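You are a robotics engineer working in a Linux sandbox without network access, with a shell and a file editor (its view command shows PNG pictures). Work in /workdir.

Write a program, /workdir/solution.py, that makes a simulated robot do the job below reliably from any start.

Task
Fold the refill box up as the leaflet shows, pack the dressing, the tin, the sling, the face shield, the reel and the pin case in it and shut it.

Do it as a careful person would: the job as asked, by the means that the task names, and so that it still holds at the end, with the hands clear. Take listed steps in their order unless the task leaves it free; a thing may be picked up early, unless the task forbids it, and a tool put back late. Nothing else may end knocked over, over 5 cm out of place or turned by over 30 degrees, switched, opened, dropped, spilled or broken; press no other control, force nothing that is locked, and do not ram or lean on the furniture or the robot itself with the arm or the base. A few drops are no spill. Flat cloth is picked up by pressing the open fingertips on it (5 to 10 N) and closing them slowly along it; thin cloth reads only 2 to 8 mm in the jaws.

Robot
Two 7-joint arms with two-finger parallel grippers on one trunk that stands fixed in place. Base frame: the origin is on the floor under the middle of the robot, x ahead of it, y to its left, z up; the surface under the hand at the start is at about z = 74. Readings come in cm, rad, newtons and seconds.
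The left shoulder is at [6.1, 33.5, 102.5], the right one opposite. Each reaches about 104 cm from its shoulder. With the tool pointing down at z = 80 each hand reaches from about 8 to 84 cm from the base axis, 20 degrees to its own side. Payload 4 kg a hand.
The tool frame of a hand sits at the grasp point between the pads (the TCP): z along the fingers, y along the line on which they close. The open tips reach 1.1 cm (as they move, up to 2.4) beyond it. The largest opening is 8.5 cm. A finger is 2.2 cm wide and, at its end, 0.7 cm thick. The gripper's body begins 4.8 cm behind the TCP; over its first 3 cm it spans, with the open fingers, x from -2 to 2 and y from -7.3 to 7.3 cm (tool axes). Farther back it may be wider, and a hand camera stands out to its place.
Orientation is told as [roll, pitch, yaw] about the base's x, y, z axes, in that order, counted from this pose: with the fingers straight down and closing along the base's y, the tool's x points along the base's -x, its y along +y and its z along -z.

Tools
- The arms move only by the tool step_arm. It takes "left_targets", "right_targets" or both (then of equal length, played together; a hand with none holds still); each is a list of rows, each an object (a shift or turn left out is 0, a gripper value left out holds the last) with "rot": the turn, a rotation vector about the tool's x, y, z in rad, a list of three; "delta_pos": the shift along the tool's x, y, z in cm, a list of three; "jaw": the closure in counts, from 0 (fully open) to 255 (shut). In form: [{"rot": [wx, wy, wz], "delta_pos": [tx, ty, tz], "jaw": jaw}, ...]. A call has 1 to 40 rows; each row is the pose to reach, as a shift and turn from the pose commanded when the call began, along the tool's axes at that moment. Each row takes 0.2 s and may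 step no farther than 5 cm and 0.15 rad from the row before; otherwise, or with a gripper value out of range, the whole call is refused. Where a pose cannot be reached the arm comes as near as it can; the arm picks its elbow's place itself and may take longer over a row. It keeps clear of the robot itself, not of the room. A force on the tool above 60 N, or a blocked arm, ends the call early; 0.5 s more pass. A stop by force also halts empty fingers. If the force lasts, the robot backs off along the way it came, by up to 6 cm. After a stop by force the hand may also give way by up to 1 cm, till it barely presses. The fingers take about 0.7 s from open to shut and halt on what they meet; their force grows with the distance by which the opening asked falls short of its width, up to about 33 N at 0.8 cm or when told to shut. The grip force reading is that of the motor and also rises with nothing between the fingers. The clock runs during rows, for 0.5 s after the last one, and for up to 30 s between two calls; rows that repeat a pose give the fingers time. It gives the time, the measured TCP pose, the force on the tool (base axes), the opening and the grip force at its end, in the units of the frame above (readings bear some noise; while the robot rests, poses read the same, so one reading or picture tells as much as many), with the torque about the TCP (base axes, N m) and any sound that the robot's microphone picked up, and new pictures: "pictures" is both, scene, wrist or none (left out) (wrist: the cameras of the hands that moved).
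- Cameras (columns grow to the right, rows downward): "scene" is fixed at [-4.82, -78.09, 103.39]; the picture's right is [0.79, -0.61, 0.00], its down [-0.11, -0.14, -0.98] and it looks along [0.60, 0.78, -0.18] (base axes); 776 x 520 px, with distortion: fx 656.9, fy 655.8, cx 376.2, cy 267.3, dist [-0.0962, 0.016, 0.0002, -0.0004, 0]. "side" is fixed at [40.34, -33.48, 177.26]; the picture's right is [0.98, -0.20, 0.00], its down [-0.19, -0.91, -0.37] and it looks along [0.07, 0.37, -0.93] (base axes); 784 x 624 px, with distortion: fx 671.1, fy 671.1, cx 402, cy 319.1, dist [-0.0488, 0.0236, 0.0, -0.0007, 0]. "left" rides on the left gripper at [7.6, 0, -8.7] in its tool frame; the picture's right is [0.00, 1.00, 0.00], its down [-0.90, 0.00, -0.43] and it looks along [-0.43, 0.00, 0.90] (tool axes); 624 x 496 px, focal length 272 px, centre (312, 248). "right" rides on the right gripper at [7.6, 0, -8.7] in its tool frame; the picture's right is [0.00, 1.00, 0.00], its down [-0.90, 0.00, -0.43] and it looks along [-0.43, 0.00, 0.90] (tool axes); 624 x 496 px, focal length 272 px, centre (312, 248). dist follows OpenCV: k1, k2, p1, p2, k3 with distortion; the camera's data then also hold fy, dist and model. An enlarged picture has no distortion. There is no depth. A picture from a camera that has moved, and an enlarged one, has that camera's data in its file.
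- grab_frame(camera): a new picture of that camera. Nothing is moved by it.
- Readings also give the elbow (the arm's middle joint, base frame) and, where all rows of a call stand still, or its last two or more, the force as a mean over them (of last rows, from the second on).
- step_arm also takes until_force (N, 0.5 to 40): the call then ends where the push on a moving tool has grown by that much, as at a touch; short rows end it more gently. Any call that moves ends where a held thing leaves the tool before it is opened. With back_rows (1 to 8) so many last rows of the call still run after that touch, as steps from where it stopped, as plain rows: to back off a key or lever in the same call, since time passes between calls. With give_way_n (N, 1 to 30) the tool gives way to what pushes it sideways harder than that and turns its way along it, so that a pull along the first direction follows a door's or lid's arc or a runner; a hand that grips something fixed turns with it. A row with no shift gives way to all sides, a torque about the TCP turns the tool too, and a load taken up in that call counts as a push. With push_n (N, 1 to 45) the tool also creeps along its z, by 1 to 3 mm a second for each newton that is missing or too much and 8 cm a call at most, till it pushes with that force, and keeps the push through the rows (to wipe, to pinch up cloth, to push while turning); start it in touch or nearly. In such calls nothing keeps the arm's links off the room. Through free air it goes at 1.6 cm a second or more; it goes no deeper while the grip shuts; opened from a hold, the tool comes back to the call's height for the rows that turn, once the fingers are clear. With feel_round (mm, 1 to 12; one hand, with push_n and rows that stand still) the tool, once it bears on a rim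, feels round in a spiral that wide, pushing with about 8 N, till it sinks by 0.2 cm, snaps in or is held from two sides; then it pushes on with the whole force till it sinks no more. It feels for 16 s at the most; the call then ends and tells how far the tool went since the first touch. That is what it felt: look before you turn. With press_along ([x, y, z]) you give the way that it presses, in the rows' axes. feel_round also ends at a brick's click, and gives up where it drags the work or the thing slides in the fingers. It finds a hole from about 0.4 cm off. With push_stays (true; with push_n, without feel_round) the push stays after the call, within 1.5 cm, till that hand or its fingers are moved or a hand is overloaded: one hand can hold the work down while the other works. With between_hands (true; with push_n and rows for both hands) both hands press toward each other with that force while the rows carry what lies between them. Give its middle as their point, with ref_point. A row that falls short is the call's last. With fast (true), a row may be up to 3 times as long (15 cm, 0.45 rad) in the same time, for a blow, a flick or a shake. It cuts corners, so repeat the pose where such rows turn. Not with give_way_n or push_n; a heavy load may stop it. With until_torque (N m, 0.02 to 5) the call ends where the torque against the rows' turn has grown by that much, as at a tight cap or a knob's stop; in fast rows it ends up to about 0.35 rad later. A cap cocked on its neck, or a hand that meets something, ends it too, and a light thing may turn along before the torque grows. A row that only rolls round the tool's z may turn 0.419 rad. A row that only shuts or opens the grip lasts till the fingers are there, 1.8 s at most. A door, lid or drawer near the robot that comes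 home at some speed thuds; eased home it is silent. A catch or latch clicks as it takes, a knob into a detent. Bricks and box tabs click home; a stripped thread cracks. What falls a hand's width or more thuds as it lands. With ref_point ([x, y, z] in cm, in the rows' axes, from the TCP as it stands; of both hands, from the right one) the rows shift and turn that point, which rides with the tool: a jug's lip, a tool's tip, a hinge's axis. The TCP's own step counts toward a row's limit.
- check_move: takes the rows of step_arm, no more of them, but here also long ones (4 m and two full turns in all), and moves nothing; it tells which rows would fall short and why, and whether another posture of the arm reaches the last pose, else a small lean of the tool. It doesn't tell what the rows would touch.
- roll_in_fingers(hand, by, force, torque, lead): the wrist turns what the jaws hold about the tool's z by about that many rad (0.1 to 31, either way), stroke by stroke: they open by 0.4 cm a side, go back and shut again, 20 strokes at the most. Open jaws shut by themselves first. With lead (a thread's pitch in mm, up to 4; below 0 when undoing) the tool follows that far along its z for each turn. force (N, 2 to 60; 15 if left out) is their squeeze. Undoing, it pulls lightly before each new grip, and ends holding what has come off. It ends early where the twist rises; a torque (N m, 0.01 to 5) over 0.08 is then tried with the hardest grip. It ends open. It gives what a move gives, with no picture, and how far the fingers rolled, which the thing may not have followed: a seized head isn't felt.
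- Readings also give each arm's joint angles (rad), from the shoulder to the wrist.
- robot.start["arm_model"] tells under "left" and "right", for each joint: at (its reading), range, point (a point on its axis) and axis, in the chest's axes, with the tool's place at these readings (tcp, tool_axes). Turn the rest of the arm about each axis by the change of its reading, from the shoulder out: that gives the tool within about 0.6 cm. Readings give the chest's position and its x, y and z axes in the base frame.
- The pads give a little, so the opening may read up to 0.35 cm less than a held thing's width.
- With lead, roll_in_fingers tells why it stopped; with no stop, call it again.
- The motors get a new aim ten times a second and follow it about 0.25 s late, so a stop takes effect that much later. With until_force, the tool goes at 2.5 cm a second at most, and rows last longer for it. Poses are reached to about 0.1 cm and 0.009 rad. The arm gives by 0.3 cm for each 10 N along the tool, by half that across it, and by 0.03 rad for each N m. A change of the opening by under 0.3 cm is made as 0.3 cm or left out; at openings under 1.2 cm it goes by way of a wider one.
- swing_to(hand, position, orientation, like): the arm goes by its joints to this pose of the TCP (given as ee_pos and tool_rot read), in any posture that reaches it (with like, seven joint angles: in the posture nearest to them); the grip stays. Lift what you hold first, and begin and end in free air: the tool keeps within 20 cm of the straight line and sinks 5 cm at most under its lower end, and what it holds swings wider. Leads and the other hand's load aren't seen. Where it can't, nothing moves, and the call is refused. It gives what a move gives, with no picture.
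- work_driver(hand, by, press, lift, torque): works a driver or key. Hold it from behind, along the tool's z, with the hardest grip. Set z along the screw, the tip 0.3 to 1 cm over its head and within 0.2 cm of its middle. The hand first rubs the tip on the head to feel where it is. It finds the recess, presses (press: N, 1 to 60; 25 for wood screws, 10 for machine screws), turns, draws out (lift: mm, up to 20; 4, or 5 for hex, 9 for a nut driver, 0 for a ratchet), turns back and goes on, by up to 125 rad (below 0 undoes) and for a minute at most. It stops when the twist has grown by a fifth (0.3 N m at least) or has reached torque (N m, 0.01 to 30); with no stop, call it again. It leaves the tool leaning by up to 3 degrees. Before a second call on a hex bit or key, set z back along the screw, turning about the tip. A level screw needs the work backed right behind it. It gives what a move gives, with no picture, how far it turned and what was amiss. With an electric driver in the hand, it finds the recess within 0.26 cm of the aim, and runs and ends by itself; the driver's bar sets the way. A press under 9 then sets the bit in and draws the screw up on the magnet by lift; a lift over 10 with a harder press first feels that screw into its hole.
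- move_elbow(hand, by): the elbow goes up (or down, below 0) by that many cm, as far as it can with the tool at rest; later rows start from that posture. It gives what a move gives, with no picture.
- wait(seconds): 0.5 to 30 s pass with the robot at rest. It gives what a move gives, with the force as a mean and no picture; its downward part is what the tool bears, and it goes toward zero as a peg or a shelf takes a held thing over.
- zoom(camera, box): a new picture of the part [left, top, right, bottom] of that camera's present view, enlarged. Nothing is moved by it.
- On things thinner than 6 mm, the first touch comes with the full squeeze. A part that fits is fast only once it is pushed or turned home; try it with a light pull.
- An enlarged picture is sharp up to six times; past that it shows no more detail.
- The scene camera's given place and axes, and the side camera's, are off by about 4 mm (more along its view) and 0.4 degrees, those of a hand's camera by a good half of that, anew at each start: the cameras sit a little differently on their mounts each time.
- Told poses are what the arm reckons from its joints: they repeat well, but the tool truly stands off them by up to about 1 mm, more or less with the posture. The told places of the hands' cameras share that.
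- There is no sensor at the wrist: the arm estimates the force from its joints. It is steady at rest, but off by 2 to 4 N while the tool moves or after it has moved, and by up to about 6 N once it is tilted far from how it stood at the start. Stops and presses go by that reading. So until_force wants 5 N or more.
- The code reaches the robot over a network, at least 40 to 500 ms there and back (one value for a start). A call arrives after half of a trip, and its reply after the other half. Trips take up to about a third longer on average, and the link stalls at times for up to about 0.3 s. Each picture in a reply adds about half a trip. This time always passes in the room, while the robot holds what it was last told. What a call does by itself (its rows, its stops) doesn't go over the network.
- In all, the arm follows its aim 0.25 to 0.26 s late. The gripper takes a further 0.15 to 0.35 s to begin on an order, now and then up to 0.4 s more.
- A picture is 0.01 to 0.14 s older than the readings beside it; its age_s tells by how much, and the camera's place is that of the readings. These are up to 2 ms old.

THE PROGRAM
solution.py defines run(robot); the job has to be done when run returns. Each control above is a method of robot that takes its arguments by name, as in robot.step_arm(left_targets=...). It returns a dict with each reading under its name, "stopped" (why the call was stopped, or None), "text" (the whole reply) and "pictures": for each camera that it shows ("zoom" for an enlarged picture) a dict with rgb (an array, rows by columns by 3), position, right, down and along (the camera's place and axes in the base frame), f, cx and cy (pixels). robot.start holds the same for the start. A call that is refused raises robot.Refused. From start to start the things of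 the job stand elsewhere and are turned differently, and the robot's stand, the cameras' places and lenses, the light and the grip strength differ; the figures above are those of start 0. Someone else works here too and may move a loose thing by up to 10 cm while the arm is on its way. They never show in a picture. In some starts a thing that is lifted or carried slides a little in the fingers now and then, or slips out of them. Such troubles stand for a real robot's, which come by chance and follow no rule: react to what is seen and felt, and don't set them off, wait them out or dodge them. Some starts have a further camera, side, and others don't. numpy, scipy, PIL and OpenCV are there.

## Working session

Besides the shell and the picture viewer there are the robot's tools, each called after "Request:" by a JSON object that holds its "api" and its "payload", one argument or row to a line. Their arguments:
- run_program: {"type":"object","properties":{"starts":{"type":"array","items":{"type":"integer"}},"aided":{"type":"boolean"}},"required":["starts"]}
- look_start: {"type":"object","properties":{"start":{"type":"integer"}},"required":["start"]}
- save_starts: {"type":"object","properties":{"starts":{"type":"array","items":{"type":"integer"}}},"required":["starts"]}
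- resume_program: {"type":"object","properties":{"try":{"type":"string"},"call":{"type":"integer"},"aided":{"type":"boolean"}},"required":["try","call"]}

Start 0 reads:
time: 0.0
left_ee_pos: [53.16, 11.29, 98.57]
left_tool_rot: [0.0, 0.0, 0.0]
left_wrist_force: [0.0, 0.0, 0.0]
left_torque: [0.0, 0.0, 0.0]
left_grip_width: 8.53
left_grasp_force: 0.1
left_joint angles: [0.131, 0.606, -0.534, 1.3, 0.304, 1.316, 2.478]
left_elbow: [29.5, 30.49, 137.3]
right_ee_pos: [49.62, -38.39, 98.97]
right_tool_rot: [0.0, 0.0, 0.0]
right_wrist_force: [0.0, 0.0, 0.0]
right_torque: [0.0, 0.0, 0.0]
right_grip_width: 8.53
right_grasp_force: 0.1
right_joint angles: [0.49, 0.456, 0.915, 1.623, -0.377, 1.25, -2.644]
right_elbow: [23.11, -24.8, 140.0]
chest position: [-0.01, 0.0, 102.48]
chest axes: [[1.0, 0.0, 0.0], [0.0, 1.0, 0.0], [0.0, 0.0, 1.0]]
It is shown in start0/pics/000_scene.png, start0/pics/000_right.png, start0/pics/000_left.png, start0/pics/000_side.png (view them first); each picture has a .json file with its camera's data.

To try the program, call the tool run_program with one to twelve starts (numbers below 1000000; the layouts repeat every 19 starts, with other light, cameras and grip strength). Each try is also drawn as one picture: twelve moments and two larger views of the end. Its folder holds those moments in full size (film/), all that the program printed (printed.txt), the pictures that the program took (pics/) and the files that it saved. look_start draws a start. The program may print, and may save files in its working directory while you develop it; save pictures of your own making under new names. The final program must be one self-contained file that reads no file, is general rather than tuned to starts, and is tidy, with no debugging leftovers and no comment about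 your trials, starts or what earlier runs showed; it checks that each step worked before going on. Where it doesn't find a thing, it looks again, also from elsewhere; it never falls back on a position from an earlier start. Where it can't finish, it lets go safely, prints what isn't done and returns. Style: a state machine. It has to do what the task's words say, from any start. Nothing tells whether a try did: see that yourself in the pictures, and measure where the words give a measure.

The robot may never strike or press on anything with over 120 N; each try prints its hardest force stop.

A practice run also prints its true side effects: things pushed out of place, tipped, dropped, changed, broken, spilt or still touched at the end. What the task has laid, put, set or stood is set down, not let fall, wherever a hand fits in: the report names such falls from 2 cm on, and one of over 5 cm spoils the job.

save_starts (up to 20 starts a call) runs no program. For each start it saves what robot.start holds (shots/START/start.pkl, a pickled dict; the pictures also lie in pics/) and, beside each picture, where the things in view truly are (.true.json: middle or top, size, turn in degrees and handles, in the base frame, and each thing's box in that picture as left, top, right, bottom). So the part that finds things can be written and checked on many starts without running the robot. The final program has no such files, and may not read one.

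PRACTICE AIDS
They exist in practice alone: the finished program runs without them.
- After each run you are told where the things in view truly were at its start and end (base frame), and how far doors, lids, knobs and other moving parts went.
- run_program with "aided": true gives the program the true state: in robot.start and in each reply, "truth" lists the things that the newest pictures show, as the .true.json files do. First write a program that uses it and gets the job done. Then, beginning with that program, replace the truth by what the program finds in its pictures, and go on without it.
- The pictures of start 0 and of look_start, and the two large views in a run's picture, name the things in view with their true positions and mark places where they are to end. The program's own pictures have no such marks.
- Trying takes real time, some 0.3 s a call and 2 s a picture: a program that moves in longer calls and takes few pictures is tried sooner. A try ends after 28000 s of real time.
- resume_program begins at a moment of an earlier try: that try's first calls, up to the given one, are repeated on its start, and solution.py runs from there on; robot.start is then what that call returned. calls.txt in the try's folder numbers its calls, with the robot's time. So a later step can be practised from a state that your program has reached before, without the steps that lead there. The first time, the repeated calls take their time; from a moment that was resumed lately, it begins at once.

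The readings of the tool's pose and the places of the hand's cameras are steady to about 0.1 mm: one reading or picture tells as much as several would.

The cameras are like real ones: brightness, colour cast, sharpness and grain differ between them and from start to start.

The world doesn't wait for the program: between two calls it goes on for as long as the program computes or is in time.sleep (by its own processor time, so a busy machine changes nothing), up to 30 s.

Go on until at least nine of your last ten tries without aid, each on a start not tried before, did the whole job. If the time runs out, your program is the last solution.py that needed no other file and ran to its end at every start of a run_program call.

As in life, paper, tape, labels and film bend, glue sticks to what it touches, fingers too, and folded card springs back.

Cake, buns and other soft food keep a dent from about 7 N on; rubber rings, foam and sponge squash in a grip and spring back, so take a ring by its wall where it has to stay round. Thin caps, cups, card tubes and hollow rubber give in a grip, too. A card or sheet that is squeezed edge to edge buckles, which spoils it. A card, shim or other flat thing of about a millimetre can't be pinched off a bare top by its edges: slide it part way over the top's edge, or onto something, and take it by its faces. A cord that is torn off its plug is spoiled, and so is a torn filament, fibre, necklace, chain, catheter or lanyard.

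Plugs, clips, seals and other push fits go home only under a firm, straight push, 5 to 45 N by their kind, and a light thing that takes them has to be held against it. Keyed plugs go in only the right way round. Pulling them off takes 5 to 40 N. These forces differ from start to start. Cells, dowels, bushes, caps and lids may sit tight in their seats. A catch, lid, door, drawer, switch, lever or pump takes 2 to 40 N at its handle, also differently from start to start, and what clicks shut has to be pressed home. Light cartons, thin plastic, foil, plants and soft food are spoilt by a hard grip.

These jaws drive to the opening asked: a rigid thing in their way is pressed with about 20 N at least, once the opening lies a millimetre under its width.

```bash
cd /workdir; ls -laR . | head -50; cat start0/pics/*.json; nproc; free -g; python3 -V
```

```text
.:
total 16
drwxr-xr-x  4 agent agent 4096 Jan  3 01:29 .
drwxr-xr-x 22 root  root  4096 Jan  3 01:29 ..
drwxr-xr-x  2 agent agent 4096 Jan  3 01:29 pics
drwxr-xr-x  3 agent agent 4096 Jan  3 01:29 start0

./pics:
total 8
drwxr-xr-x 2 agent agent 4096 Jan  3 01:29 .
drwxr-xr-x 4 agent agent 4096 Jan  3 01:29 ..

./start0:
total 12
drwxr-xr-x 3 agent agent 4096 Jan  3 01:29 .
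drwxr-xr-x 4 agent agent 4096 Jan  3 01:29 ..
drwxr-xr-x 2 agent agent 4096 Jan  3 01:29 pics

./start0/pics:
total 2024
drwxr-xr-x 2 agent agent   4096 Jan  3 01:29 .
drwxr-xr-x 3 agent agent   4096 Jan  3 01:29 ..
-rw-r--r-- 1 agent agent    193 Jan  1  1970 000_left.json
-rw-r--r-- 1 agent agent 423355 Jan  1  1970 000_left.png
-rw-r--r-- 1 agent agent    195 Jan  1  1970 000_right.json
-rw-r--r-- 1 agent agent 475113 Jan  1  1970 000_right.png
-rw-r--r-- 1 agent agent    275 Jan  1  1970 000_scene.json
-rw-r--r-- 1 agent agent 462019 Jan  1  1970 000_scene.png
-rw-r--r-- 1 agent agent    272 Jan  1  1970 000_side.json
-rw-r--r-- 1 agent agent 684027 Jan  1  1970 000_side.png
{"position": [45.64, 11.38, 107.24], "right": [-0.0011, 1.0, -0.0001], "down": [0.9032, 0.001, 0.4292], "along": [0.4292, 0.0004, -0.9032], "f": 271.6, "cx": 312.0, "cy": 248.0, "age_s": 0.042}{"position": [41.88, -38.38, 107.73], "right": [-0.0013, 1.0, -0.0005], "down": [0.9026, 0.0014, 0.4305], "along": [0.4305, 0.0001, -0.9026], "f": 271.6, "cx": 312.0, "cy": 248.0, "age_s": 0.027}{"position": [-4.82, -78.09, 103.39], "right": [0.7925, -0.6099, 0.0], "down": [-0.1071, -0.1392, -0.9845], "along": [0.6004, 0.7801, -0.1756], "f": 656.9, "cx": 376.2, "cy": 267.3, "fy": 655.8, "dist": [-0.0962, 0.016, 0.0002, -0.0004, 0], "model": "radial", "age_s": 0.025}{"position": [40.34, -33.48, 177.26], "right": [0.9798, -0.2002, 0.0], "down": [-0.1858, -0.9091, -0.3729], "along": [0.0747, 0.3654, -0.9279], "f": 671.1, "cx": 402.0, "cy": 319.1, "fy": 671.1, "dist": [-0.0488, 0.0236, 0.0, -0.0007, 0], "model": "radial", "age_s": 0.02}2
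               total        used        free      shared  buff/cache   available
Mem:               3           0           3           0           0           3
Swap:              0           0           0
Python 3.13.15
```

View /workdir/start0/pics/000_scene.png

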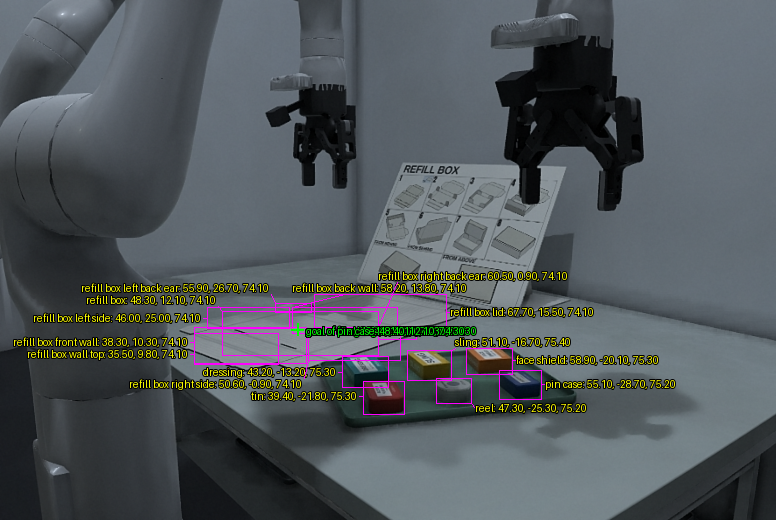

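View /workdir/start0/pics/000_side.png

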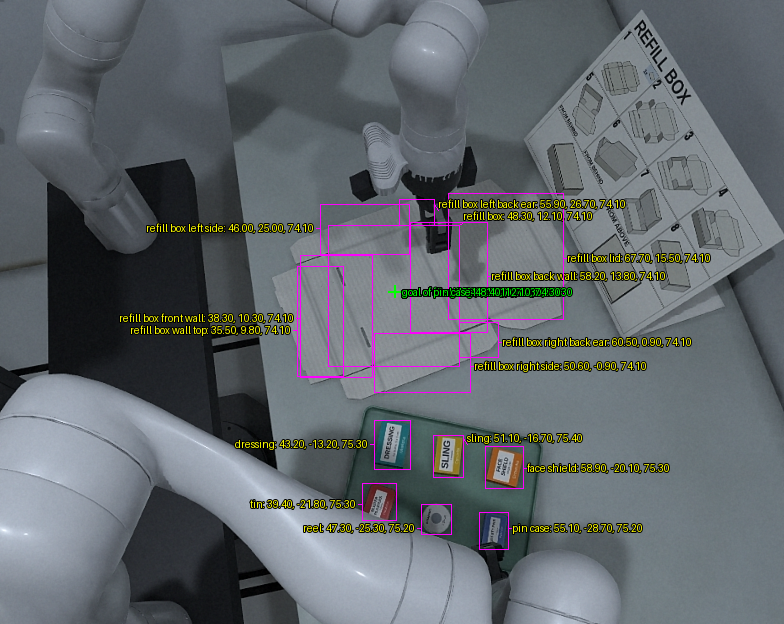

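View /workdir/start0/pics/000_left.png

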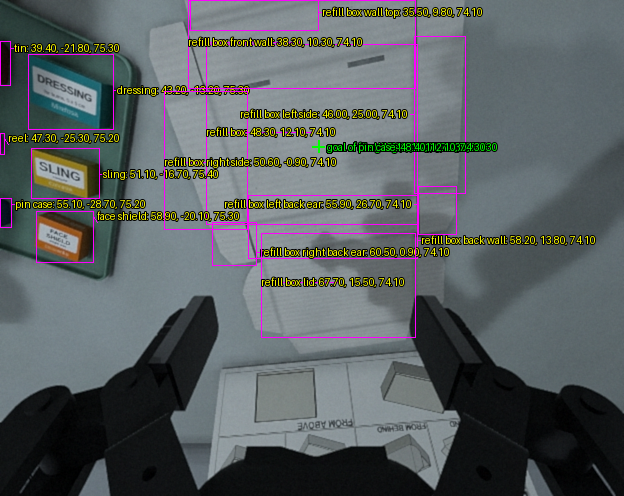

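View /workdir/start0/pics/000_right.png

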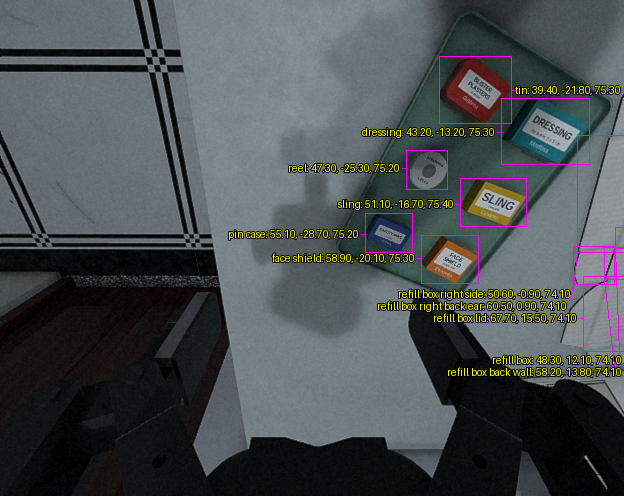

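Request:
{"api": "save_starts", "payload": {
  "starts": [0,1,2,3,4,5,6,7,8,9,10,11,12,13,14,15,16,17,18]
}}

```text
shots/0: start.pkl, pics/000_scene.true.json, pics/000_right.true.json, pics/000_left.true.json, pics/000_side.true.json
shots/1: start.pkl, pics/000_scene.true.json, pics/000_right.true.json, pics/000_left.true.json, pics/000_side.true.json
shots/2: start.pkl, pics/000_scene.true.json, pics/000_right.true.json, pics/000_left.true.json, pics/000_side.true.json
shots/3: start.pkl, pics/000_scene.true.json, pics/000_right.true.json, pics/000_left.true.json, pics/000_side.true.json
shots/4: start.pkl, pics/000_scene.true.json, pics/000_right.true.json, pics/000_left.true.json, pics/000_side.true.json
shots/5: start.pkl, pics/000_scene.true.json, pics/000_right.true.json, pics/000_left.true.json, pics/000_side.true.json
shots/6: start.pkl, pics/000_scene.true.json, pics/000_right.true.json, pics/000_left.true.json, pics/000_side.true.json
shots/7: start.pkl, pics/000_scene.true.json, pics/000_right.true.json, pics/000_left.true.json, pics/000_side.true.json
shots/8: start.pkl, pics/000_scene.true.json, pics/000_right.true.json, pics/000_left.true.json, pics/000_side.true.json
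shots/9: start.pkl, pics/000_scene.true.json, pics/000_right.true.json, pics/000_left.true.json, pics/000_side.true.json
shots/10: start.pkl, pics/000_scene.true.json, pics/000_right.true.json, pics/000_left.true.json, pics/000_side.true.json
shots/11: start.pkl, pics/000_scene.true.json, pics/000_right.true.json, pics/000_left.true.json, pics/000_side.true.json
shots/12: start.pkl, pics/000_scene.true.json, pics/000_right.true.json, pics/000_left.true.json, pics/000_side.true.json
shots/13: start.pkl, pics/000_scene.true.json, pics/000_right.true.json, pics/000_left.true.json, pics/000_side.true.json
shots/14: start.pkl, pics/000_scene.true.json, pics/000_right.true.json, pics/000_left.true.json, pics/000_side.true.json
shots/15: start.pkl, pics/000_scene.true.json, pics/000_right.true.json, pics/000_left.true.json, pics/000_side.true.json
shots/16: start.pkl, pics/000_scene.true.json, pics/000_right.true.json, pics/000_left.true.json, pics/000_side.true.json
shots/17: start.pkl, pics/000_scene.true.json, pics/000_right.true.json, pics/000_left.true.json, pics/000_side.true.json
shots/18: start.pkl, pics/000_scene.true.json, pics/000_right.true.json, pics/000_left.true.json, pics/000_side.true.json
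```

```bash
cd /workdir; ls shots/0 shots/0/pics; python3 -c "
import pickle,json
s=pickle.load(open('shots/0/start.pkl','rb'))
for k,v in s.items():
    if k=='pictures':
        for c,p in v.items(): print(c,{a:(b if a!='rgb' else b.shape) for a,b in p.items()})
    else: print(k,repr(v))
"; cat shots/0/pics/000_side.true.json; pip list 2>/dev/null
```

```text
shots/0:
pics
start.pkl

shots/0/pics:
000_left.json
000_left.png
000_left.true.json
000_right.json
000_right.png
000_right.true.json
000_scene.json
000_scene.png
000_scene.true.json
000_side.json
000_side.png
000_side.true.json
stopped None
text 'time: 0.0\nleft_ee_pos: [53.16, 11.29, 98.57]\nleft_tool_rot: [0.0, 0.0, 0.0]\nleft_wrist_force: [0.0, 0.0, 0.0]\nleft_torque: [0.0, 0.0, 0.0]\nleft_grip_width: 8.53\nleft_grasp_force: 0.1\nleft_joint angles: [0.131, 0.606, -0.534, 1.3, 0.304, 1.316, 2.478]\nleft_elbow: [29.5, 30.49, 137.3]\nright_ee_pos: [49.62, -38.39, 98.97]\nright_tool_rot: [0.0, 0.0, 0.0]\nright_wrist_force: [0.0, 0.0, 0.0]\nright_torque: [0.0, 0.0, 0.0]\nright_grip_width: 8.53\nright_grasp_force: 0.1\nright_joint angles: [0.49, 0.456, 0.915, 1.623, -0.377, 1.25, -2.644]\nright_elbow: [23.11, -24.8, 140.0]\nchest position: [-0.01, 0.0, 102.48]\nchest axes: [[1.0, 0.0, 0.0], [0.0, 1.0, 0.0], [0.0, 0.0, 1.0]]'
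time 0.0
left_ee_pos [53.16, 11.29, 98.57]
left_tool_rot [0.0, 0.0, 0.0]
left_wrist_force [0.0, 0.0, 0.0]
left_torque [0.0, 0.0, 0.0]
left_grip_width 8.53
left_grasp_force 0.1
left_joint angles [0.131, 0.606, -0.534, 1.3, 0.304, 1.316, 2.478]
left_elbow [29.5, 30.49, 137.3]
right_ee_pos [49.62, -38.39, 98.97]
right_tool_rot [0.0, 0.0, 0.0]
right_wrist_force [0.0, 0.0, 0.0]
right_torque [0.0, 0.0, 0.0]
right_grip_width 8.53
right_grasp_force 0.1
right_joint angles [0.49, 0.456, 0.915, 1.623, -0.377, 1.25, -2.644]
right_elbow [23.11, -24.8, 140.0]
chest position [-0.01, 0.0, 102.48]
chest axes [[1.0, 0.0, 0.0], [0.0, 1.0, 0.0], [0.0, 0.0, 1.0]]
scene {'position': array([ -4.82, -78.09, 103.39]), 'right': array([ 0.7925, -0.6099,  0.    ]), 'down': array([-0.1071, -0.1392, -0.9845]), 'along': array([ 0.6004,  0.7801, -0.1756]), 'f': 656.9, 'cx': 376.2, 'cy': 267.3, 'fy': 655.8, 'dist': array([-0.0962,  0.016 ,  0.0002, -0.0004,  0.    ]), 'model': 'radial', 'age_s': 0.025, 'rgb': (520, 776, 3)}
right {'position': array([ 41.88, -38.38, 107.73]), 'right': array([-1.3e-03,  1.0e+00, -5.0e-04]), 'down': array([0.9026, 0.0014, 0.4305]), 'along': array([ 4.305e-01,  1.000e-04, -9.026e-01]), 'f': 271.6, 'cx': 312.0, 'cy': 248.0, 'age_s': 0.027, 'rgb': (496, 624, 3)}
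left {'position': array([ 45.64,  11.38, 107.24]), 'right': array([-1.1e-03,  1.0e+00, -1.0e-04]), 'down': array([0.9032, 0.001 , 0.4292]), 'along': array([ 4.292e-01,  4.000e-04, -9.032e-01]), 'f': 271.6, 'cx': 312.0, 'cy': 248.0, 'age_s': 0.042, 'rgb': (496, 624, 3)}
side {'position': array([ 40.34, -33.48, 177.26]), 'right': array([ 0.9798, -0.2002,  0.    ]), 'down': array([-0.1858, -0.9091, -0.3729]), 'along': array([ 0.0747,  0.3654, -0.9279]), 'f': 671.1, 'cx': 402.0, 'cy': 319.1, 'fy': 671.1, 'dist': array([-0.0488,  0.0236,  0.    , -0.0007,  0.    ]), 'model': 'radial', 'age_s': 0.02, 'rgb': (624, 784, 3)}
arm_model {'left': {'at': [0.13055, 0.60511, -0.53477, 1.30114, 0.30421, 1.31633, 2.47802], 'range': [[-3.05433, 3.05433], [-2.19911, 2.19911], [-3.05433, 3.05433], [0.03491, 2.53073], [-3.05433, 3.05433], [-2.04204, 2.04204], [-3.05433, 3.05433]], 'point': [[6.0, 33.0, -12.84], [6.07, 33.53, 0.0], [18.02, 32.61, 17.3], [29.55, 30.54, 34.79], [45.1, 17.62, 29.71], [53.17, 11.29, 27.04], [53.15, 11.29, 10.29]], 'axis': [[0.0, 0.0, -1.0], [0.1302, 0.9915, 0.0], [0.5639, -0.0741, 0.8225], [0.5277, 0.7985, -0.2899], [0.7625, -0.5956, -0.2525], [0.6155, 0.7881, -0.0001], [-0.0007, 0.0004, -1.0]], 'slides': [False, False, False, False, False, False, False], 'tcp': [53.14, 11.29, -3.91], 'tool_axes': [[-1.0, -0.0004, 0.0007], [-0.0004, 1.0, 0.0004], [-0.0007, 0.0004, -1.0]]}, 'right': {'at': [0.49026, 0.45588, 0.91543, 1.62281, -0.37682, 1.25, -2.6447], 'range': [[-3.05433, 3.05433], [-2.19911, 2.19911], [-3.05433, 3.05433], [0.03491, 2.53073], [-3.05433, 3.05433], [-2.04204, 2.04204], [-3.05433, 3.05433]], 'point': [[6.0, -33.0, -12.84], [6.25, -33.47, 0.0], [14.72, -29.68, 18.89], [23.11, -24.76, 37.56], [40.73, -33.62, 30.78], [49.58, -38.39, 27.44], [49.6, -38.38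, 10.7]], 'axis': [[0.0, 0.0, 1.0], [-0.4709, 0.8822, 0.0], [-0.3883, -0.2073, -0.8979], [0.341, 0.8729, -0.349], [-0.8347, 0.4519, 0.3147], [0.4762, 0.8794, 0.0004], [-0.0007, 0.0, 1.0]], 'slides': [False, False, False, False, False, False, False], 'tcp': [49.61, -38.38, -3.51], 'tool_axes': [[-1.0, -0.0007, -0.0007], [-0.0007, 1.0, 0.0], [0.0007, 0.0, -1.0]]}}
{"time_s": 0.0, "things": [{"name": "refill box", "centre": [48.3, 12.1, 74.1], "size": [21.3, 15.3, 0.3], "yaw": -80.0, "tilt": 0, "foot_top_z": [74.0, 74.3], "box": [328, 225, 459, 366]}, {"name": "dressing", "centre": [43.2, -13.2, 75.3], "size": [6.6, 4.4, 1.8], "yaw": 68.0, "tilt": 0, "foot_top_z": [74.4, 76.2], "box": [374, 420, 410, 469]}, {"name": "refill box inside", "top": [48.4, 12.1, 74.3], "size": [18.6, 11.6], "yaw": -80.0}, {"name": "tin", "centre": [39.4, -21.8, 75.3], "size": [5.8, 4.0, 1.8], "yaw": 61.0, "tilt": 0, "foot_top_z": [74.4, 76.2], "box": [362, 483, 396, 520]}, {"name": "sling", "centre": [51.1, -16.7, 75.4], "size": [5.6, 3.8, 2.0], "yaw": 71.0, "tilt": 0, "foot_top_z": [74.4, 76.4], "box": [433, 435, 463, 477]}, {"name": "face shield", "centre": [58.9, -20.1, 75.3], "size": [5.0, 4.6, 1.9], "yaw": 63.0, "tilt": 0, "foot_top_z": [74.4, 76.3], "box": [485, 446, 523, 488]}, {"name": "reel", "centre": [47.3, -25.3, 75.2], "size": [4.2, 4.2, 1.7], "yaw": 64.0, "tilt": 0, "foot_top_z": [74.4, 76.1], "box": [421, 504, 451, 534]}, {"name": "pin case", "centre": [55.1, -28.7, 75.2], "size": [5.0, 3.4, 1.7], "yaw": 67.0, "tilt": 0, "foot_top_z": [74.4, 76.1], "box": [479, 512, 508, 549]}, {"name": "refill box back wall", "centre": [58.2, 13.8, 74.1], "moves": "turns", "axis": [0.18, -0.98, 0.0], "pivot": [55.8, 13.4, 74.1], "now": -0.0, "shut_open": [90.0, 0.0], "box": [410, 222, 487, 332]},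 {"name": "refill box right side", "centre": [50.6, -0.9, 74.1], "moves": "turns", "axis": [-0.98, -0.18, 0.0], "pivot": [50.1, 1.6, 74.1], "now": 0.0, "shut_open": [90.0, 0.0], "box": [374, 333, 470, 392]}, {"name": "refill box right back ear", "centre": [60.5, 0.9, 74.1], "handles": [[62.5, 1.7, 74.1]], "moves": "turns", "axis": [0.18, -0.98, 0.0], "pivot": [57.8, 0.4, 74.1], "now": 0.0, "shut_open": [90.0, 0.0], "box": [459, 322, 498, 357]}, {"name": "refill box front wall", "centre": [38.3, 10.3, 74.1], "moves": "turns", "axis": [-0.18, 0.98, 0.0], "pivot": [40.7, 10.7, 74.1], "now": -0.0, "shut_open": [90.0, 0.0], "box": [300, 255, 372, 377]}, {"name": "refill box lid", "centre": [67.7, 15.5, 74.1], "moves": "turns", "axis": [0.18, -0.98, 0.0], "pivot": [60.6, 14.3, 74.1], "now": 0.0, "shut_open": [90.0, 0.0], "box": [448, 193, 563, 319]}, {"name": "refill box left side", "centre": [46.0, 25.0, 74.1], "moves": "turns", "axis": [0.98, 0.18, 0.0], "pivot": [46.4, 22.5, 74.1], "now": 0.0, "shut_open": [90.0, 0.0], "box": [320, 204, 409, 254]}, {"name": "refill box left back ear", "centre": [55.9, 26.7, 74.1], "handles": [[58.1, 26.1, 74.1]], "moves": "turns", "axis": [0.18, -0.98, 0.0], "pivot": [53.1, 26.3, 74.1], "now": 0.0, "shut_open": [90.0, 0.0], "box": [399, 199, 434, 225]}, {"name": "refill box wall top", "centre": [35.5, 9.8, 74.1], "moves": "turns", "axis": [-0.18, 0.98, 0.0], "pivot": [35.9, 9.8, 74.1], "now": -0.0, "shut_open": [90.0, 0.0], "box": [297, 266, 343, 376]}]}
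```

View /workdir/shots/0/pics/000_side.png

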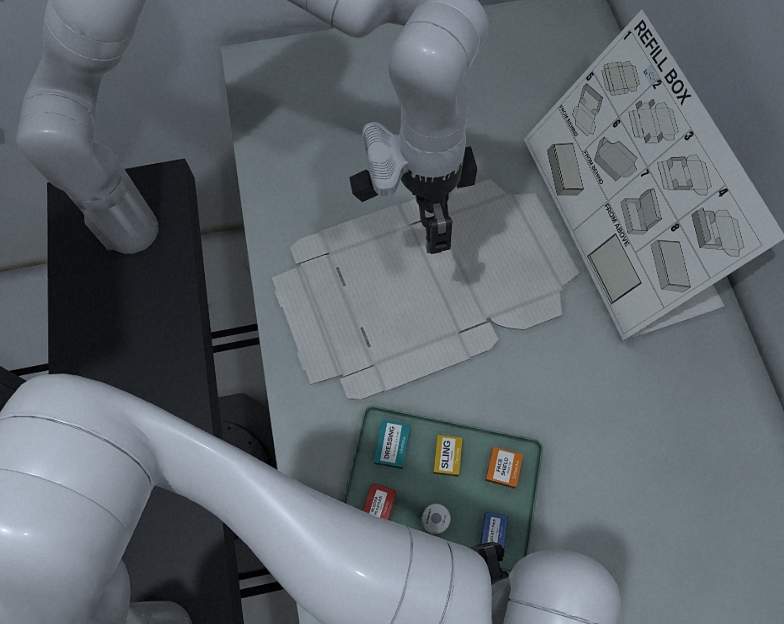

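```bash
cd /workdir; mkdir -p tmp; python3 -c "
import pickle,json,cv2,numpy as np
ims=[]
for i in range(19):
    s=pickle.load(open(f'shots/{i}/start.pkl','rb'))
    print(i, s['left_ee_pos'], s['right_ee_pos'], s['left_tool_rot'], s['chest position'], list(s['pictures']), s['pictures']['scene']['position'], s['pictures']['side']['position'])
    t=json.load(open(f'shots/{i}/pics/000_side.true.json'))
    for th in t['things']:
        if 'size' in th: print('    ',th['name'],th.get('centre',th.get('top')),th['size'],th['yaw'])
    im=cv2.imread(f'shots/{i}/pics/000_side.png'); im=cv2.resize(im,(490,390)); cv2.putText(im,str(i),(5,25),0,1,(0,255,255),2); ims.append(im)
ims.append(ims[0]*0)
cv2.imwrite('tmp/sides_a.png',np.vstack([np.hstack(ims[r*4:r*4+4]) for r in range(3)]))
cv2.imwrite('tmp/sides_b.png',np.vstack([np.hstack(ims[r*4:r*4+4]) for r in range(3,5)]))
"
cat > solution.py <<'E'
import cv2, numpy as np
def run(robot):
    for n,(cam,box) in enumerate([('scene',[350,150,570,320]),('scene',[380,155,480,235]),('scene',[470,155,570,235]),('scene',[360,205,460,290]),('scene',[440,205,550,310]),('side',[520,0,784,345]),('side',[260,170,590,410])]):
        r=robot.zoom(camera=cam,box=box)
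        p=r['pictures']['zoom']
        print(p['rgb'].shape,{k:v for k,v in p.items() if k!='rgb'})
    print(r['text'])
E
```

```text
0 [53.16, 11.29, 98.57] [49.62, -38.39, 98.97] [0.0, 0.0, 0.0] [-0.01, 0.0, 102.48] ['scene', 'right', 'left', 'side'] [ -4.82 -78.09 103.39] [ 40.34 -33.48 177.26]
     refill box [48.3, 12.1, 74.1] [21.3, 15.3, 0.3] -80.0
     dressing [43.2, -13.2, 75.3] [6.6, 4.4, 1.8] 68.0
     refill box inside [48.4, 12.1, 74.3] [18.6, 11.6] -80.0
     tin [39.4, -21.8, 75.3] [5.8, 4.0, 1.8] 61.0
     sling [51.1, -16.7, 75.4] [5.6, 3.8, 2.0] 71.0
     face shield [58.9, -20.1, 75.3] [5.0, 4.6, 1.9] 63.0
     reel [47.3, -25.3, 75.2] [4.2, 4.2, 1.7] 64.0
     pin case [55.1, -28.7, 75.2] [5.0, 3.4, 1.7] 67.0
1 [53.74, 7.85, 101.03] [43.0, -33.3, 107.51] [0.0, 0.0, -0.002] [0.01, -0.0, 102.47] ['scene', 'right', 'left', 'side'] [  9.54 -87.91 109.05] [  6.27 -25.75 212.81]
     refill box [38.1, 17.8, 74.1] [21.3, 15.3, 0.3] -86.0
     dressing [53.8, -25.0, 75.3] [6.6, 4.4, 1.8] -60.0
     refill box inside [38.3, 17.8, 74.3] [18.6, 11.6] -86.0
     tin [49.4, -16.8, 75.3] [5.8, 4.0, 1.8] -67.0
     sling [46.2, -29.1, 75.4] [5.6, 3.8, 2.0] -57.0
     face shield [38.7, -33.2, 75.3] [5.0, 4.6, 1.9] -65.0
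     reel [41.8, -20.8, 75.2] [4.2, 4.2, 1.7] -64.0
     pin case [34.2, -24.9, 75.2] [5.0, 3.4, 1.7] -61.0
     refill tray [44.0, -25.0, 74.6] [20.0, 28.0, 1.3] -62.0
2 [43.48, 14.76, 105.0] [43.13, -15.89, 107.33] [0.002, 0.002, 0.0] [-0.0, 0.0, 102.47] ['scene', 'right', 'left', 'side'] [ 21.59 -66.74 120.8 ] [  6.72  10.76 210.35]
     refill box [49.1, 21.9, 74.1] [21.3, 15.3, 0.3] 6.0
     dressing [61.6, -15.4, 75.3] [6.6, 4.4, 1.8] -74.0
     refill box inside [49.1, 22.1, 74.3] [18.6, 11.6] 6.0
     tin [59.3, -6.3, 75.3] [5.8, 4.0, 1.8] -81.0
     sling [53.2, -17.5, 75.4] [5.6, 3.8, 2.0] -71.0
     face shield [44.9, -19.5, 75.3] [5.0, 4.6, 1.9] -79.0
     reel [51.0, -8.4, 75.2] [4.2, 4.2, 1.7] -78.0
     pin case [42.6, -10.4, 75.2] [5.0, 3.4, 1.7] -75.0
     refill tray [52.1, -12.9, 74.6] [20.0, 28.0, 1.3] -76.0
3 [44.29, 12.43, 108.14] [46.55, -28.08, 105.51] [0.0, 0.0, 0.0] [-0.01, -0.01, 102.47] ['scene', 'right', 'left', 'side'] [  5.19 -75.15 111.26] [ 11.05   4.72 217.78]
     refill box [36.8, 24.6, 74.1] [21.3, 15.3, 0.3] 0.0
     dressing [38.8, -25.9, 75.3] [6.6, 4.4, 1.8] 143.0
     refill box inside [36.8, 24.8, 74.3] [18.6, 11.6] 0.0
     tin [46.1, -31.8, 75.3] [5.8, 4.0, 1.8] 136.0
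     sling [44.2, -19.2, 75.4] [5.6, 3.8, 2.0] 146.0
     face shield [49.6, -12.5, 75.3] [5.0, 4.6, 1.9] 138.0
     reel [51.5, -25.1, 75.2] [4.2, 4.2, 1.7] 139.0
     pin case [56.9, -18.4, 75.2] [5.0, 3.4, 1.7] 142.0
     refill tray [47.9, -22.2, 74.6] [20.0, 28.0, 1.3] 141.0
4 [45.78, 4.51, 98.32] [53.46, -52.93, 97.79] [0.0, 0.0, 0.0] [0.0, 0.01, 102.47] ['scene', 'right', 'left', 'side'] [ 19.76 -96.07 122.54] [ 63.96  -3.05 222.47]
     refill box [45.7, 12.1, 74.1] [21.3, 15.3, 0.3] -73.0
     dressing [43.0, -30.8, 75.3] [6.6, 4.4, 1.8] 180.0
     refill box inside [45.8, 12.2, 74.3] [18.6, 11.6] -73.0
     tin [52.4, -31.1, 75.3] [5.8, 4.0, 1.8] 173.0
     sling [43.3, -22.2, 75.4] [5.6, 3.8, 2.0] -177.0
     face shield [43.6, -13.6, 75.3] [5.0, 4.6, 1.9] 175.0
     reel [52.7, -22.5, 75.2] [4.2, 4.2, 1.7] 176.0
     pin case [53.0, -13.9, 75.2] [5.0, 3.4, 1.7] 179.0
5 [50.87, 19.1, 104.75] [43.97, -13.49, 107.06] [0.0, 0.0, 0.0] [-0.02, -0.01, 102.48] ['scene', 'right', 'left', 'side'] [ 19.23 -66.89 126.22] [ 10.77 -15.13 210.74]
     refill box [46.8, 22.5, 74.1] [21.3, 15.3, 0.3] -16.0
     dressing [50.6, -3.7, 75.3] [6.6, 4.4, 1.8] -14.0
     refill box inside [46.8, 22.7, 74.3] [18.6, 11.6] -16.0
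     tin [41.5, -1.1, 75.3] [5.8, 4.0, 1.8] -21.0
     sling [48.3, -12.0, 75.4] [5.6, 3.8, 2.0] -11.0
     face shield [45.9, -20.2, 75.3] [5.0, 4.6, 1.9] -19.0
     reel [39.2, -9.4, 75.2] [4.2, 4.2, 1.7] -18.0
     pin case [36.9, -17.7, 75.2] [5.0, 3.4, 1.7] -15.0
     refill tray [43.7, -10.7, 74.6] [20.0, 28.0, 1.3] -16.0
6 [41.86, 18.94, 108.15] [52.76, -13.0, 101.86] [0.0, 0.0, -0.002] [-0.02, -0.01, 102.5] ['scene', 'right', 'left', 'side'] [ 36.41 -64.54 125.8 ] [ 35.01  24.4  188.38]
     refill box [59.9, 40.0, 74.1] [21.3, 15.3, 0.3] 1.0
     dressing [43.3, -9.2, 75.3] [6.6, 4.4, 1.8] 142.0
     refill box inside [59.9, 40.2, 74.3] [18.6, 11.6] 1.0
     tin [50.4, -15.2, 75.3] [5.8, 4.0, 1.8] 135.0
     sling [48.8, -2.6, 75.4] [5.6, 3.8, 2.0] 145.0
     face shield [54.3, 4.0, 75.3] [5.0, 4.6, 1.9] 137.0
     reel [56.0, -8.7, 75.2] [4.2, 4.2, 1.7] 138.0
     pin case [61.5, -2.1, 75.2] [5.0, 3.4, 1.7] 141.0
     refill tray [52.4, -5.6, 74.6] [20.0, 28.0, 1.3] 140.0
7 [49.79, 21.76, 99.0] [50.47, -20.13, 103.11] [0.0, 0.0, -0.002] [0.01, 0.01, 102.48] ['scene', 'right', 'left', 'side'] [ 14.51 -72.9  116.92] [ 14.14   0.55 214.49]
     refill box [49.8, 19.3, 74.1] [21.3, 15.3, 0.3] -73.0
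     dressing [40.7, -9.7, 75.3] [6.6, 4.4, 1.8] 88.0
     refill box inside [49.9, 19.4, 74.3] [18.6, 11.6] -73.0
     tin [40.1, -19.1, 75.3] [5.8, 4.0, 1.8] 81.0
     sling [49.3, -10.3, 75.4] [5.6, 3.8, 2.0] 91.0
     face shield [57.9, -10.9, 75.3] [5.0, 4.6, 1.9] 83.0
     reel [48.7, -19.7, 75.2] [4.2, 4.2, 1.7] 84.0
     pin case [57.2, -20.3, 75.2] [5.0, 3.4, 1.7] 87.0
     refill tray [49.0, -15.0, 74.6] [20.0, 28.0, 1.3] 86.0
8 [51.18, 18.24, 98.9] [41.96, -18.8, 107.35] [0.0, -0.002, -0.002] [0.02, -0.0, 102.48] ['scene', 'right', 'left', 'side'] [  4.95 -58.86 120.45] [ 33.21  32.8  214.86]
     refill box [65.3, 18.0, 74.1] [21.3, 15.3, 0.3] -20.0
     dressing [74.8, -18.3, 75.3] [6.6, 4.4, 1.8] -61.0
     refill box inside [65.3, 18.2, 74.3] [18.6, 11.6] -20.0
     tin [70.5, -9.9, 75.3] [5.8, 4.0, 1.8] -68.0
     sling [67.1, -22.2, 75.4] [5.6, 3.8, 2.0] -58.0
     face shield [59.5, -26.1, 75.3] [5.0, 4.6, 1.9] -66.0
     reel [62.9, -13.8, 75.2] [4.2, 4.2, 1.7] -65.0
     pin case [55.2, -17.7, 75.2] [5.0, 3.4, 1.7] -62.0
9 [52.34, 14.55, 99.14] [46.86, -39.35, 103.07] [-0.002, 0.0, 0.0] [0.0, 0.0, 102.5] ['scene', 'right', 'left', 'side'] [ 10.37 -79.16 124.54] [  8.91   6.15 177.24]
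     refill box [38.7, 14.6, 74.1] [21.3, 15.3, 0.3] -48.0
     dressing [52.9, -14.2, 75.3] [6.6, 4.4, 1.8] -6.0
     refill box inside [38.9, 14.7, 74.3] [18.6, 11.6] -48.0
     tin [43.6, -12.8, 75.3] [5.8, 4.0, 1.8] -13.0
     sling [51.7, -22.7, 75.4] [5.6, 3.8, 2.0] -3.0
     face shield [50.4, -31.2, 75.3] [5.0, 4.6, 1.9] -11.0
     reel [42.4, -21.3, 75.2] [4.2, 4.2, 1.7] -10.0
     pin case [41.1, -29.8, 75.2] [5.0, 3.4, 1.7] -7.0
10 [44.26, 12.39, 104.97] [47.86, -25.9, 102.06] [0.0, 0.0, -0.002] [0.01, -0.01, 102.5] ['scene', 'right', 'left', 'side'] [  35.31 -110.47  111.58] [ 15.77   0.87 207.41]
     refill box [51.7, 18.5, 74.1] [21.3, 15.3, 0.3] -1.0
     dressing [55.0, -10.3, 75.3] [6.6, 4.4, 1.8] 68.0
     refill box inside [51.7, 18.7, 74.3] [18.6, 11.6] -1.0
     tin [51.2, -18.8, 75.3] [5.8, 4.0, 1.8] 61.0
     sling [62.9, -13.7, 75.4] [5.6, 3.8, 2.0] 71.0
     face shield [70.8, -17.2, 75.3] [5.0, 4.6, 1.9] 63.0
     reel [59.1, -22.3, 75.2] [4.2, 4.2, 1.7] 64.0
     pin case [66.9, -25.8, 75.2] [5.0, 3.4, 1.7] 67.0
     refill tray [61.0, -18.0, 74.6] [20.0, 28.0, 1.3] 66.0
11 [53.06, 11.87, 98.52] [50.72, -30.26, 97.39] [0.0, 0.0, 0.0] [-0.02, -0.01, 102.49] ['scene', 'right', 'left', 'side'] [ 40.17 -81.83 111.13] [ 33.05  -8.5  174.21]
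     refill box [40.0, 17.2, 74.1] [21.3, 15.3, 0.3] -86.0
     dressing [48.3, -28.6, 75.3] [6.6, 4.4, 1.8] -168.0
     refill box inside [40.2, 17.3, 74.3] [18.6, 11.6] -86.0
     tin [57.5, -27.0, 75.3] [5.8, 4.0, 1.8] -175.0
     sling [46.8, -20.1, 75.4] [5.6, 3.8, 2.0] -165.0
     face shield [45.3, -11.6, 75.3] [5.0, 4.6, 1.9] -173.0
     reel [56.0, -18.5, 75.2] [4.2, 4.2, 1.7] -172.0
     pin case [54.5, -10.0, 75.2] [5.0, 3.4, 1.7] -169.0
     refill tray [51.4, -19.3, 74.6] [20.0, 28.0, 1.3] -170.0
12 [50.63, 19.81, 104.05] [57.94, -36.28, 98.46] [0.0, -0.002, 0.0] [-0.01, 0.0, 102.46] ['scene', 'right', 'left', 'side'] [ 19.68 -73.72 114.72] [ 36.85 -11.91 179.07]
     refill box [55.8, 21.2, 74.1] [21.3, 15.3, 0.3] 19.0
     dressing [65.6, -25.7, 75.3] [6.6, 4.4, 1.8] -107.0
     refill box inside [55.7, 21.4, 74.3] [18.6, 11.6] 19.0
     tin [68.7, -16.8, 75.3] [5.8, 4.0, 1.8] -114.0
     sling [57.4, -22.9, 75.4] [5.6, 3.8, 2.0] -104.0
     face shield [49.3, -20.0, 75.3] [5.0, 4.6, 1.9] -112.0
     reel [60.5, -14.0, 75.2] [4.2, 4.2, 1.7] -111.0
     pin case [52.4, -11.1, 75.2] [5.0, 3.4, 1.7] -108.0
     refill tray [59.0, -18.4, 74.6] [20.0, 28.0, 1.3] -109.0
13 [44.16, 12.78, 106.45] [56.67, -37.67, 99.4] [-0.002, 0.0, -0.002] [0.0, 0.03, 102.49] ['scene', 'right', 'left', 'side'] [  7.54 -82.24 110.12] [ -0.59  -3.71 220.1 ]
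     refill box [48.2, 28.1, 74.1] [21.3, 15.3, 0.3] -35.0
     dressing [36.0, -19.4, 75.3] [6.6, 4.4, 1.8] 128.0
     refill box inside [48.3, 28.2, 74.3] [18.6, 11.6] -35.0
     tin [41.6, -27.0, 75.3] [5.8, 4.0, 1.8] 121.0
     sling [43.0, -14.3, 75.4] [5.6, 3.8, 2.0] 131.0
     face shield [49.9, -9.3, 75.3] [5.0, 4.6, 1.9] 123.0
     reel [48.5, -21.9, 75.2] [4.2, 4.2, 1.7] 124.0
     pin case [55.5, -16.8, 75.2] [5.0, 3.4, 1.7] 127.0
     refill tray [45.7, -18.1, 74.6] [20.0, 28.0, 1.3] 126.0
14 [52.95, 12.13, 100.19] [45.52, -29.67, 108.09] [0.0, 0.0, 0.002] [0.01, -0.0, 102.49] ['scene', 'right', 'left', 'side'] [ 31.07 -84.04 104.51] [ 26.89 -21.88 178.31]
     refill box [38.9, 20.6, 74.1] [21.3, 15.3, 0.3] -64.0
     dressing [33.2, -24.5, 75.3] [6.6, 4.4, 1.8] -173.0
     refill box inside [39.0, 20.6, 74.3] [18.6, 11.6] -64.0
     tin [42.6, -23.7, 75.3] [5.8, 4.0, 1.8] -180.0
     sling [32.4, -15.9, 75.4] [5.6, 3.8, 2.0] -170.0
     face shield [31.7, -7.4, 75.3] [5.0, 4.6, 1.9] -178.0
     reel [41.8, -15.1, 75.2] [4.2, 4.2, 1.7] -177.0
     pin case [41.0, -6.5, 75.2] [5.0, 3.4, 1.7] -174.0
15 [48.7, 24.16, 98.46] [43.51, -14.95, 104.77] [0.0, -0.002, 0.0] [0.0, -0.01, 102.47] ['scene', 'right', 'left', 'side'] [-25.79 -33.18 104.53] [ 25.34  57.66 203.62]
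     refill box [41.7, 33.5, 74.1] [21.3, 15.3, 0.3] -110.0
     dressing [37.2, -8.2, 75.3] [6.6, 4.4, 1.8] 115.0
     refill box inside [41.8, 33.4, 74.3] [18.6, 11.6] -110.0
     tin [40.8, -16.9, 75.3] [5.8, 4.0, 1.8] 108.0
     sling [45.1, -4.9, 75.4] [5.6, 3.8, 2.0] 118.0
     face shield [53.0, -1.6, 75.3] [5.0, 4.6, 1.9] 110.0
     reel [48.7, -13.6, 75.2] [4.2, 4.2, 1.7] 111.0
     pin case [56.7, -10.3, 75.2] [5.0, 3.4, 1.7] 114.0
     refill tray [46.9, -9.3, 74.6] [20.0, 28.0, 1.3] 113.0
16 [51.95, 35.16, 102.04] [45.38, -7.65, 105.27] [0.0, -0.002, -0.002] [0.0, 0.02, 102.47] ['scene', 'right', 'left', 'side'] [ 23.58 -57.5  123.94] [ 27.25   2.36 173.85]
     refill box [38.5, 29.7, 74.1] [21.3, 15.3, 0.3] -69.0
     dressing [42.6, 0.5, 75.3] [6.6, 4.4, 1.8] 97.0
     refill box inside [38.6, 29.7, 74.3] [18.6, 11.6] -69.0
     tin [43.5, -8.9, 75.3] [5.8, 4.0, 1.8] 90.0
     sling [51.2, 1.3, 75.4] [5.6, 3.8, 2.0] 100.0
     face shield [59.7, 2.0, 75.3] [5.0, 4.6, 1.9] 92.0
     reel [52.0, -8.1, 75.2] [4.2, 4.2, 1.7] 93.0
     pin case [60.6, -7.3, 75.2] [5.0, 3.4, 1.7] 96.0
     refill tray [51.6, -3.4, 74.6] [20.0, 28.0, 1.3] 95.0
17 [45.36, 7.59, 105.29] [46.2, -28.66, 105.89] [0.0, 0.0, -0.002] [-0.01, -0.01, 102.47] ['scene', 'right', 'left', 'side'] [  5.21 -80.12 113.85] [ 16.93  34.57 212.54]
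     refill box [57.1, 13.4, 74.1] [21.3, 15.3, 0.3] -54.0
     dressing [47.6, -35.2, 75.3] [6.6, 4.4, 1.8] 172.0
     refill box inside [57.3, 13.5, 74.3] [18.6, 11.6] -54.0
     tin [56.9, -36.8, 75.3] [5.8, 4.0, 1.8] 165.0
     sling [49.1, -26.7, 75.4] [5.6, 3.8, 2.0] 175.0
     face shield [50.6, -18.2, 75.3] [5.0, 4.6, 1.9] 167.0
     reel [58.4, -28.3, 75.2] [4.2, 4.2, 1.7] 168.0
     pin case [59.9, -19.9, 75.2] [5.0, 3.4, 1.7] 171.0
     refill tray [53.7, -27.5, 74.6] [20.0, 28.0, 1.3] 170.0
18 [48.51, 32.24, 106.98] [45.35, -7.55, 102.48] [-0.001, 0.0, 0.0] [0.0, 0.0, 102.5] ['scene', 'right', 'left', 'side'] [-19.86 -31.23 115.29] [ 12.59  22.66 177.25]
     refill box [48.2, 36.1, 74.1] [21.3, 15.3, 0.3] -36.0
     dressing [62.7, -6.4, 75.3] [6.6, 4.4, 1.8] -98.0
     refill box inside [48.3, 36.2, 74.3] [18.6, 11.6] -36.0
     tin [64.4, 2.9, 75.3] [5.8, 4.0, 1.8] -105.0
     sling [54.2, -4.9, 75.4] [5.6, 3.8, 2.0] -95.0
     face shield [45.8, -3.3, 75.3] [5.0, 4.6, 1.9] -103.0
     reel [55.9, 4.4, 75.2] [4.2, 4.2, 1.7] -102.0
     pin case [47.4, 5.9, 75.2] [5.0, 3.4, 1.7] -99.0
     refill tray [55.1, -0.2, 74.6] [20.0, 28.0, 1.3] -100.0
```

Request:
{"api": "run_program", "payload": {
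  "starts": [0],
  "aided": true
}}

```text
start 0: the program ran to its end; ended at 1 s after 7 calls; force stops 0; side effects: none; picture: runs/002_start0/film.png
truly, at the start (base frame, cm): refill box middle [48.3, 12.1, 74.1], turned -80.0 degrees; dressing middle [43.2, -13.2, 75.3], turned 68.0 degrees; refill box inside top [48.4, 12.1, 74.3], turned -80.0 degrees; tin middle [39.4, -21.8, 75.3], turned 61.0 degrees; sling middle [51.1, -16.7, 75.4], turned 71.0 degrees; face shield middle [58.9, -20.1, 75.3], turned 63.0 degrees; reel middle [47.3, -25.3, 75.2], turned 64.0 degrees; pin case middle [55.1, -28.7, 75.2], turned 67.0 degrees; refill box back wall middle [58.2, 13.8, 74.1], turned to -0.0 degrees (shut 90.0, open 0.0); refill box right side middle [50.6, -0.9, 74.1], turned to 0.0 degrees (shut 90.0, open 0.0); refill box right back ear middle [60.5, 0.9, 74.1], turned to 0.0 degrees (shut 90.0, open 0.0); refill box front wall middle [38.3, 10.3, 74.1], turned to -0.0 degrees (shut 90.0, open 0.0); refill box lid middle [67.7, 15.5, 74.1], turned to 0.0 degrees (shut 90.0, open 0.0); refill box left side middle [46.0, 25.0, 74.1], turned to 0.0 degrees (shut 90.0, open 0.0); refill box left back ear middle [55.9, 26.7, 74.1], turned to 0.0 degrees (shut 90.0, open 0.0); refill box wall top middle [35.5, 9.8, 74.1], turned to -0.0 degrees (shut 90.0, open 0.0)
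truly, at the end (base frame, cm): refill box middle [48.3, 12.1, 74.1], turned -80.0 degrees; dressing middle [43.2, -13.2, 75.3], turned 68.0 degrees; refill box inside top [48.4, 12.1, 74.3], turned -80.0 degrees; tin middle [39.4, -21.8, 75.3], turned 61.0 degrees; sling middle [51.1, -16.7, 75.4], turned 71.0 degrees; face shield middle [58.9, -20.1, 75.3], turned 63.0 degrees; reel middle [47.3, -25.3, 75.2], turned 64.0 degrees; pin case middle [55.1, -28.7, 75.2], turned 67.0 degrees; refill box back wall middle [58.2, 13.8, 74.1], turned to -0.0 degrees (shut 90.0, open 0.0); refill box right side middle [50.6, -0.9, 74.1], turned to 0.0 degrees (shut 90.0, open 0.0); refill box right back ear middle [60.5, 0.9, 74.1], turned to 0.0 degrees (shut 90.0, open 0.0); refill box front wall middle [38.3, 10.3, 74.1], turned to -0.0 degrees (shut 90.0, open 0.0); refill box lid middle [67.7, 15.5, 74.1], turned to 0.0 degrees (shut 90.0, open 0.0); refill box left side middle [46.0, 25.0, 74.1], turned to 0.0 degrees (shut 90.0, open 0.0); refill box left back ear middle [55.9, 26.7, 74.1], turned to 0.0 degrees (shut 90.0, open 0.0); refill box wall top middle [35.5, 9.8, 74.1], turned to -0.0 degrees (shut 90.0, open 0.0)
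truly, parts that move: refill box back wall turns from 90 (shut) to 0 (open) degrees: -0 at the start, -0 to -0 on the way, -0 at the end; refill box right side turns from 90 (shut) to 0 (open) degrees: 0 at the start, 0 to 0 on the way, 0 at the end; refill box right back ear turns from 90 (shut) to 0 (open) degrees: 0 at the start, 0 to 0 on the way, 0 at the end; refill box front wall turns from 90 (shut) to 0 (open) degrees: -0 at the start, -0 to -0 on the way, -0 at the end; refill box lid turns from 90 (shut) to 0 (open) degrees: 0 at the start, 0 to 0 on the way, 0 at the end; refill box left side turns from 90 (shut) to 0 (open) degrees: 0 at the start, 0 to 0 on the way, 0 at the end; refill box left back ear turns from 90 (shut) to 0 (open) degrees: 0 at the start, 0 to 0 on the way, 0 at the end; refill box wall top turns from 90 (shut) to 0 (open) degrees: -0 at the start, -0 to -0 on the way, -0 at the end
(519, 776, 3) {'position': array([ -4.82, -78.09, 103.39]), 'right': array([ 0.7925, -0.6099,  0.    ]), 'down': array([-0.1071, -0.1392, -0.9845]), 'along': array([ 0.6004,  0.7801, -0.1756]), 'f': 1981.6, 'cx': 131.6, 'cy': 358.6, 'age_s': 0.035}
(519, 776, 3) {'position': array([ -4.82, -78.09, 103.39]), 'right': array([ 0.7925, -0.6099,  0.    ]), 'down': array([-0.1071, -0.1392, -0.9845]), 'along': array([ 0.6004,  0.7801, -0.1756]), 'f': 4228.4, 'cx': 39.7, 'cy': 728.0, 'age_s': 0.037}
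(519, 776, 3) {'position': array([ -4.82, -78.09, 103.39]), 'right': array([ 0.7925, -0.6099,  0.    ]), 'down': array([-0.1071, -0.1392, -0.9845]), 'along': array([ 0.6004,  0.7801, -0.1756]), 'f': 4191.9, 'cx': -537.8, 'cy': 726.1, 'age_s': 0.05}
(519, 776, 3) {'position': array([ -4.82, -78.09, 103.39]), 'right': array([ 0.7925, -0.6099,  0.    ]), 'down': array([-0.1071, -0.1392, -0.9845]), 'along': array([ 0.6004,  0.7801, -0.1756]), 'f': 3997.8, 'cx': 181.6, 'cy': 380.9, 'age_s': 0.029}
(519, 776, 3) {'position': array([ -4.82, -78.09, 103.39]), 'right': array([ 0.7925, -0.6099,  0.    ]), 'down': array([-0.1071, -0.1392, -0.9845]), 'along': array([ 0.6004,  0.7801, -0.1756]), 'f': 3219.5, 'cx': -197.9, 'cy': 308.1, 'age_s': 0.018}
(630, 784, 3) {'position': array([ 40.34, -33.48, 177.26]), 'right': array([ 0.9798, -0.2002,  0.    ]), 'down': array([-0.1858, -0.9091, -0.3729]), 'along': array([ 0.0747,  0.3654, -0.9279]), 'f': 1199.9, 'cx': 46.2, 'cy': 582.7, 'age_s': 0.04}
(630, 784, 3) {'position': array([ 40.34, -33.48, 177.26]), 'right': array([ 0.9798, -0.2002,  0.    ]), 'down': array([-0.1858, -0.9091, -0.3729]), 'along': array([ 0.0747,  0.3654, -0.9279]), 'f': 1585.8, 'cx': 336.8, 'cy': 384.2, 'age_s': 0.029}
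2.36 times; it has an f, cx and cy of its own
```

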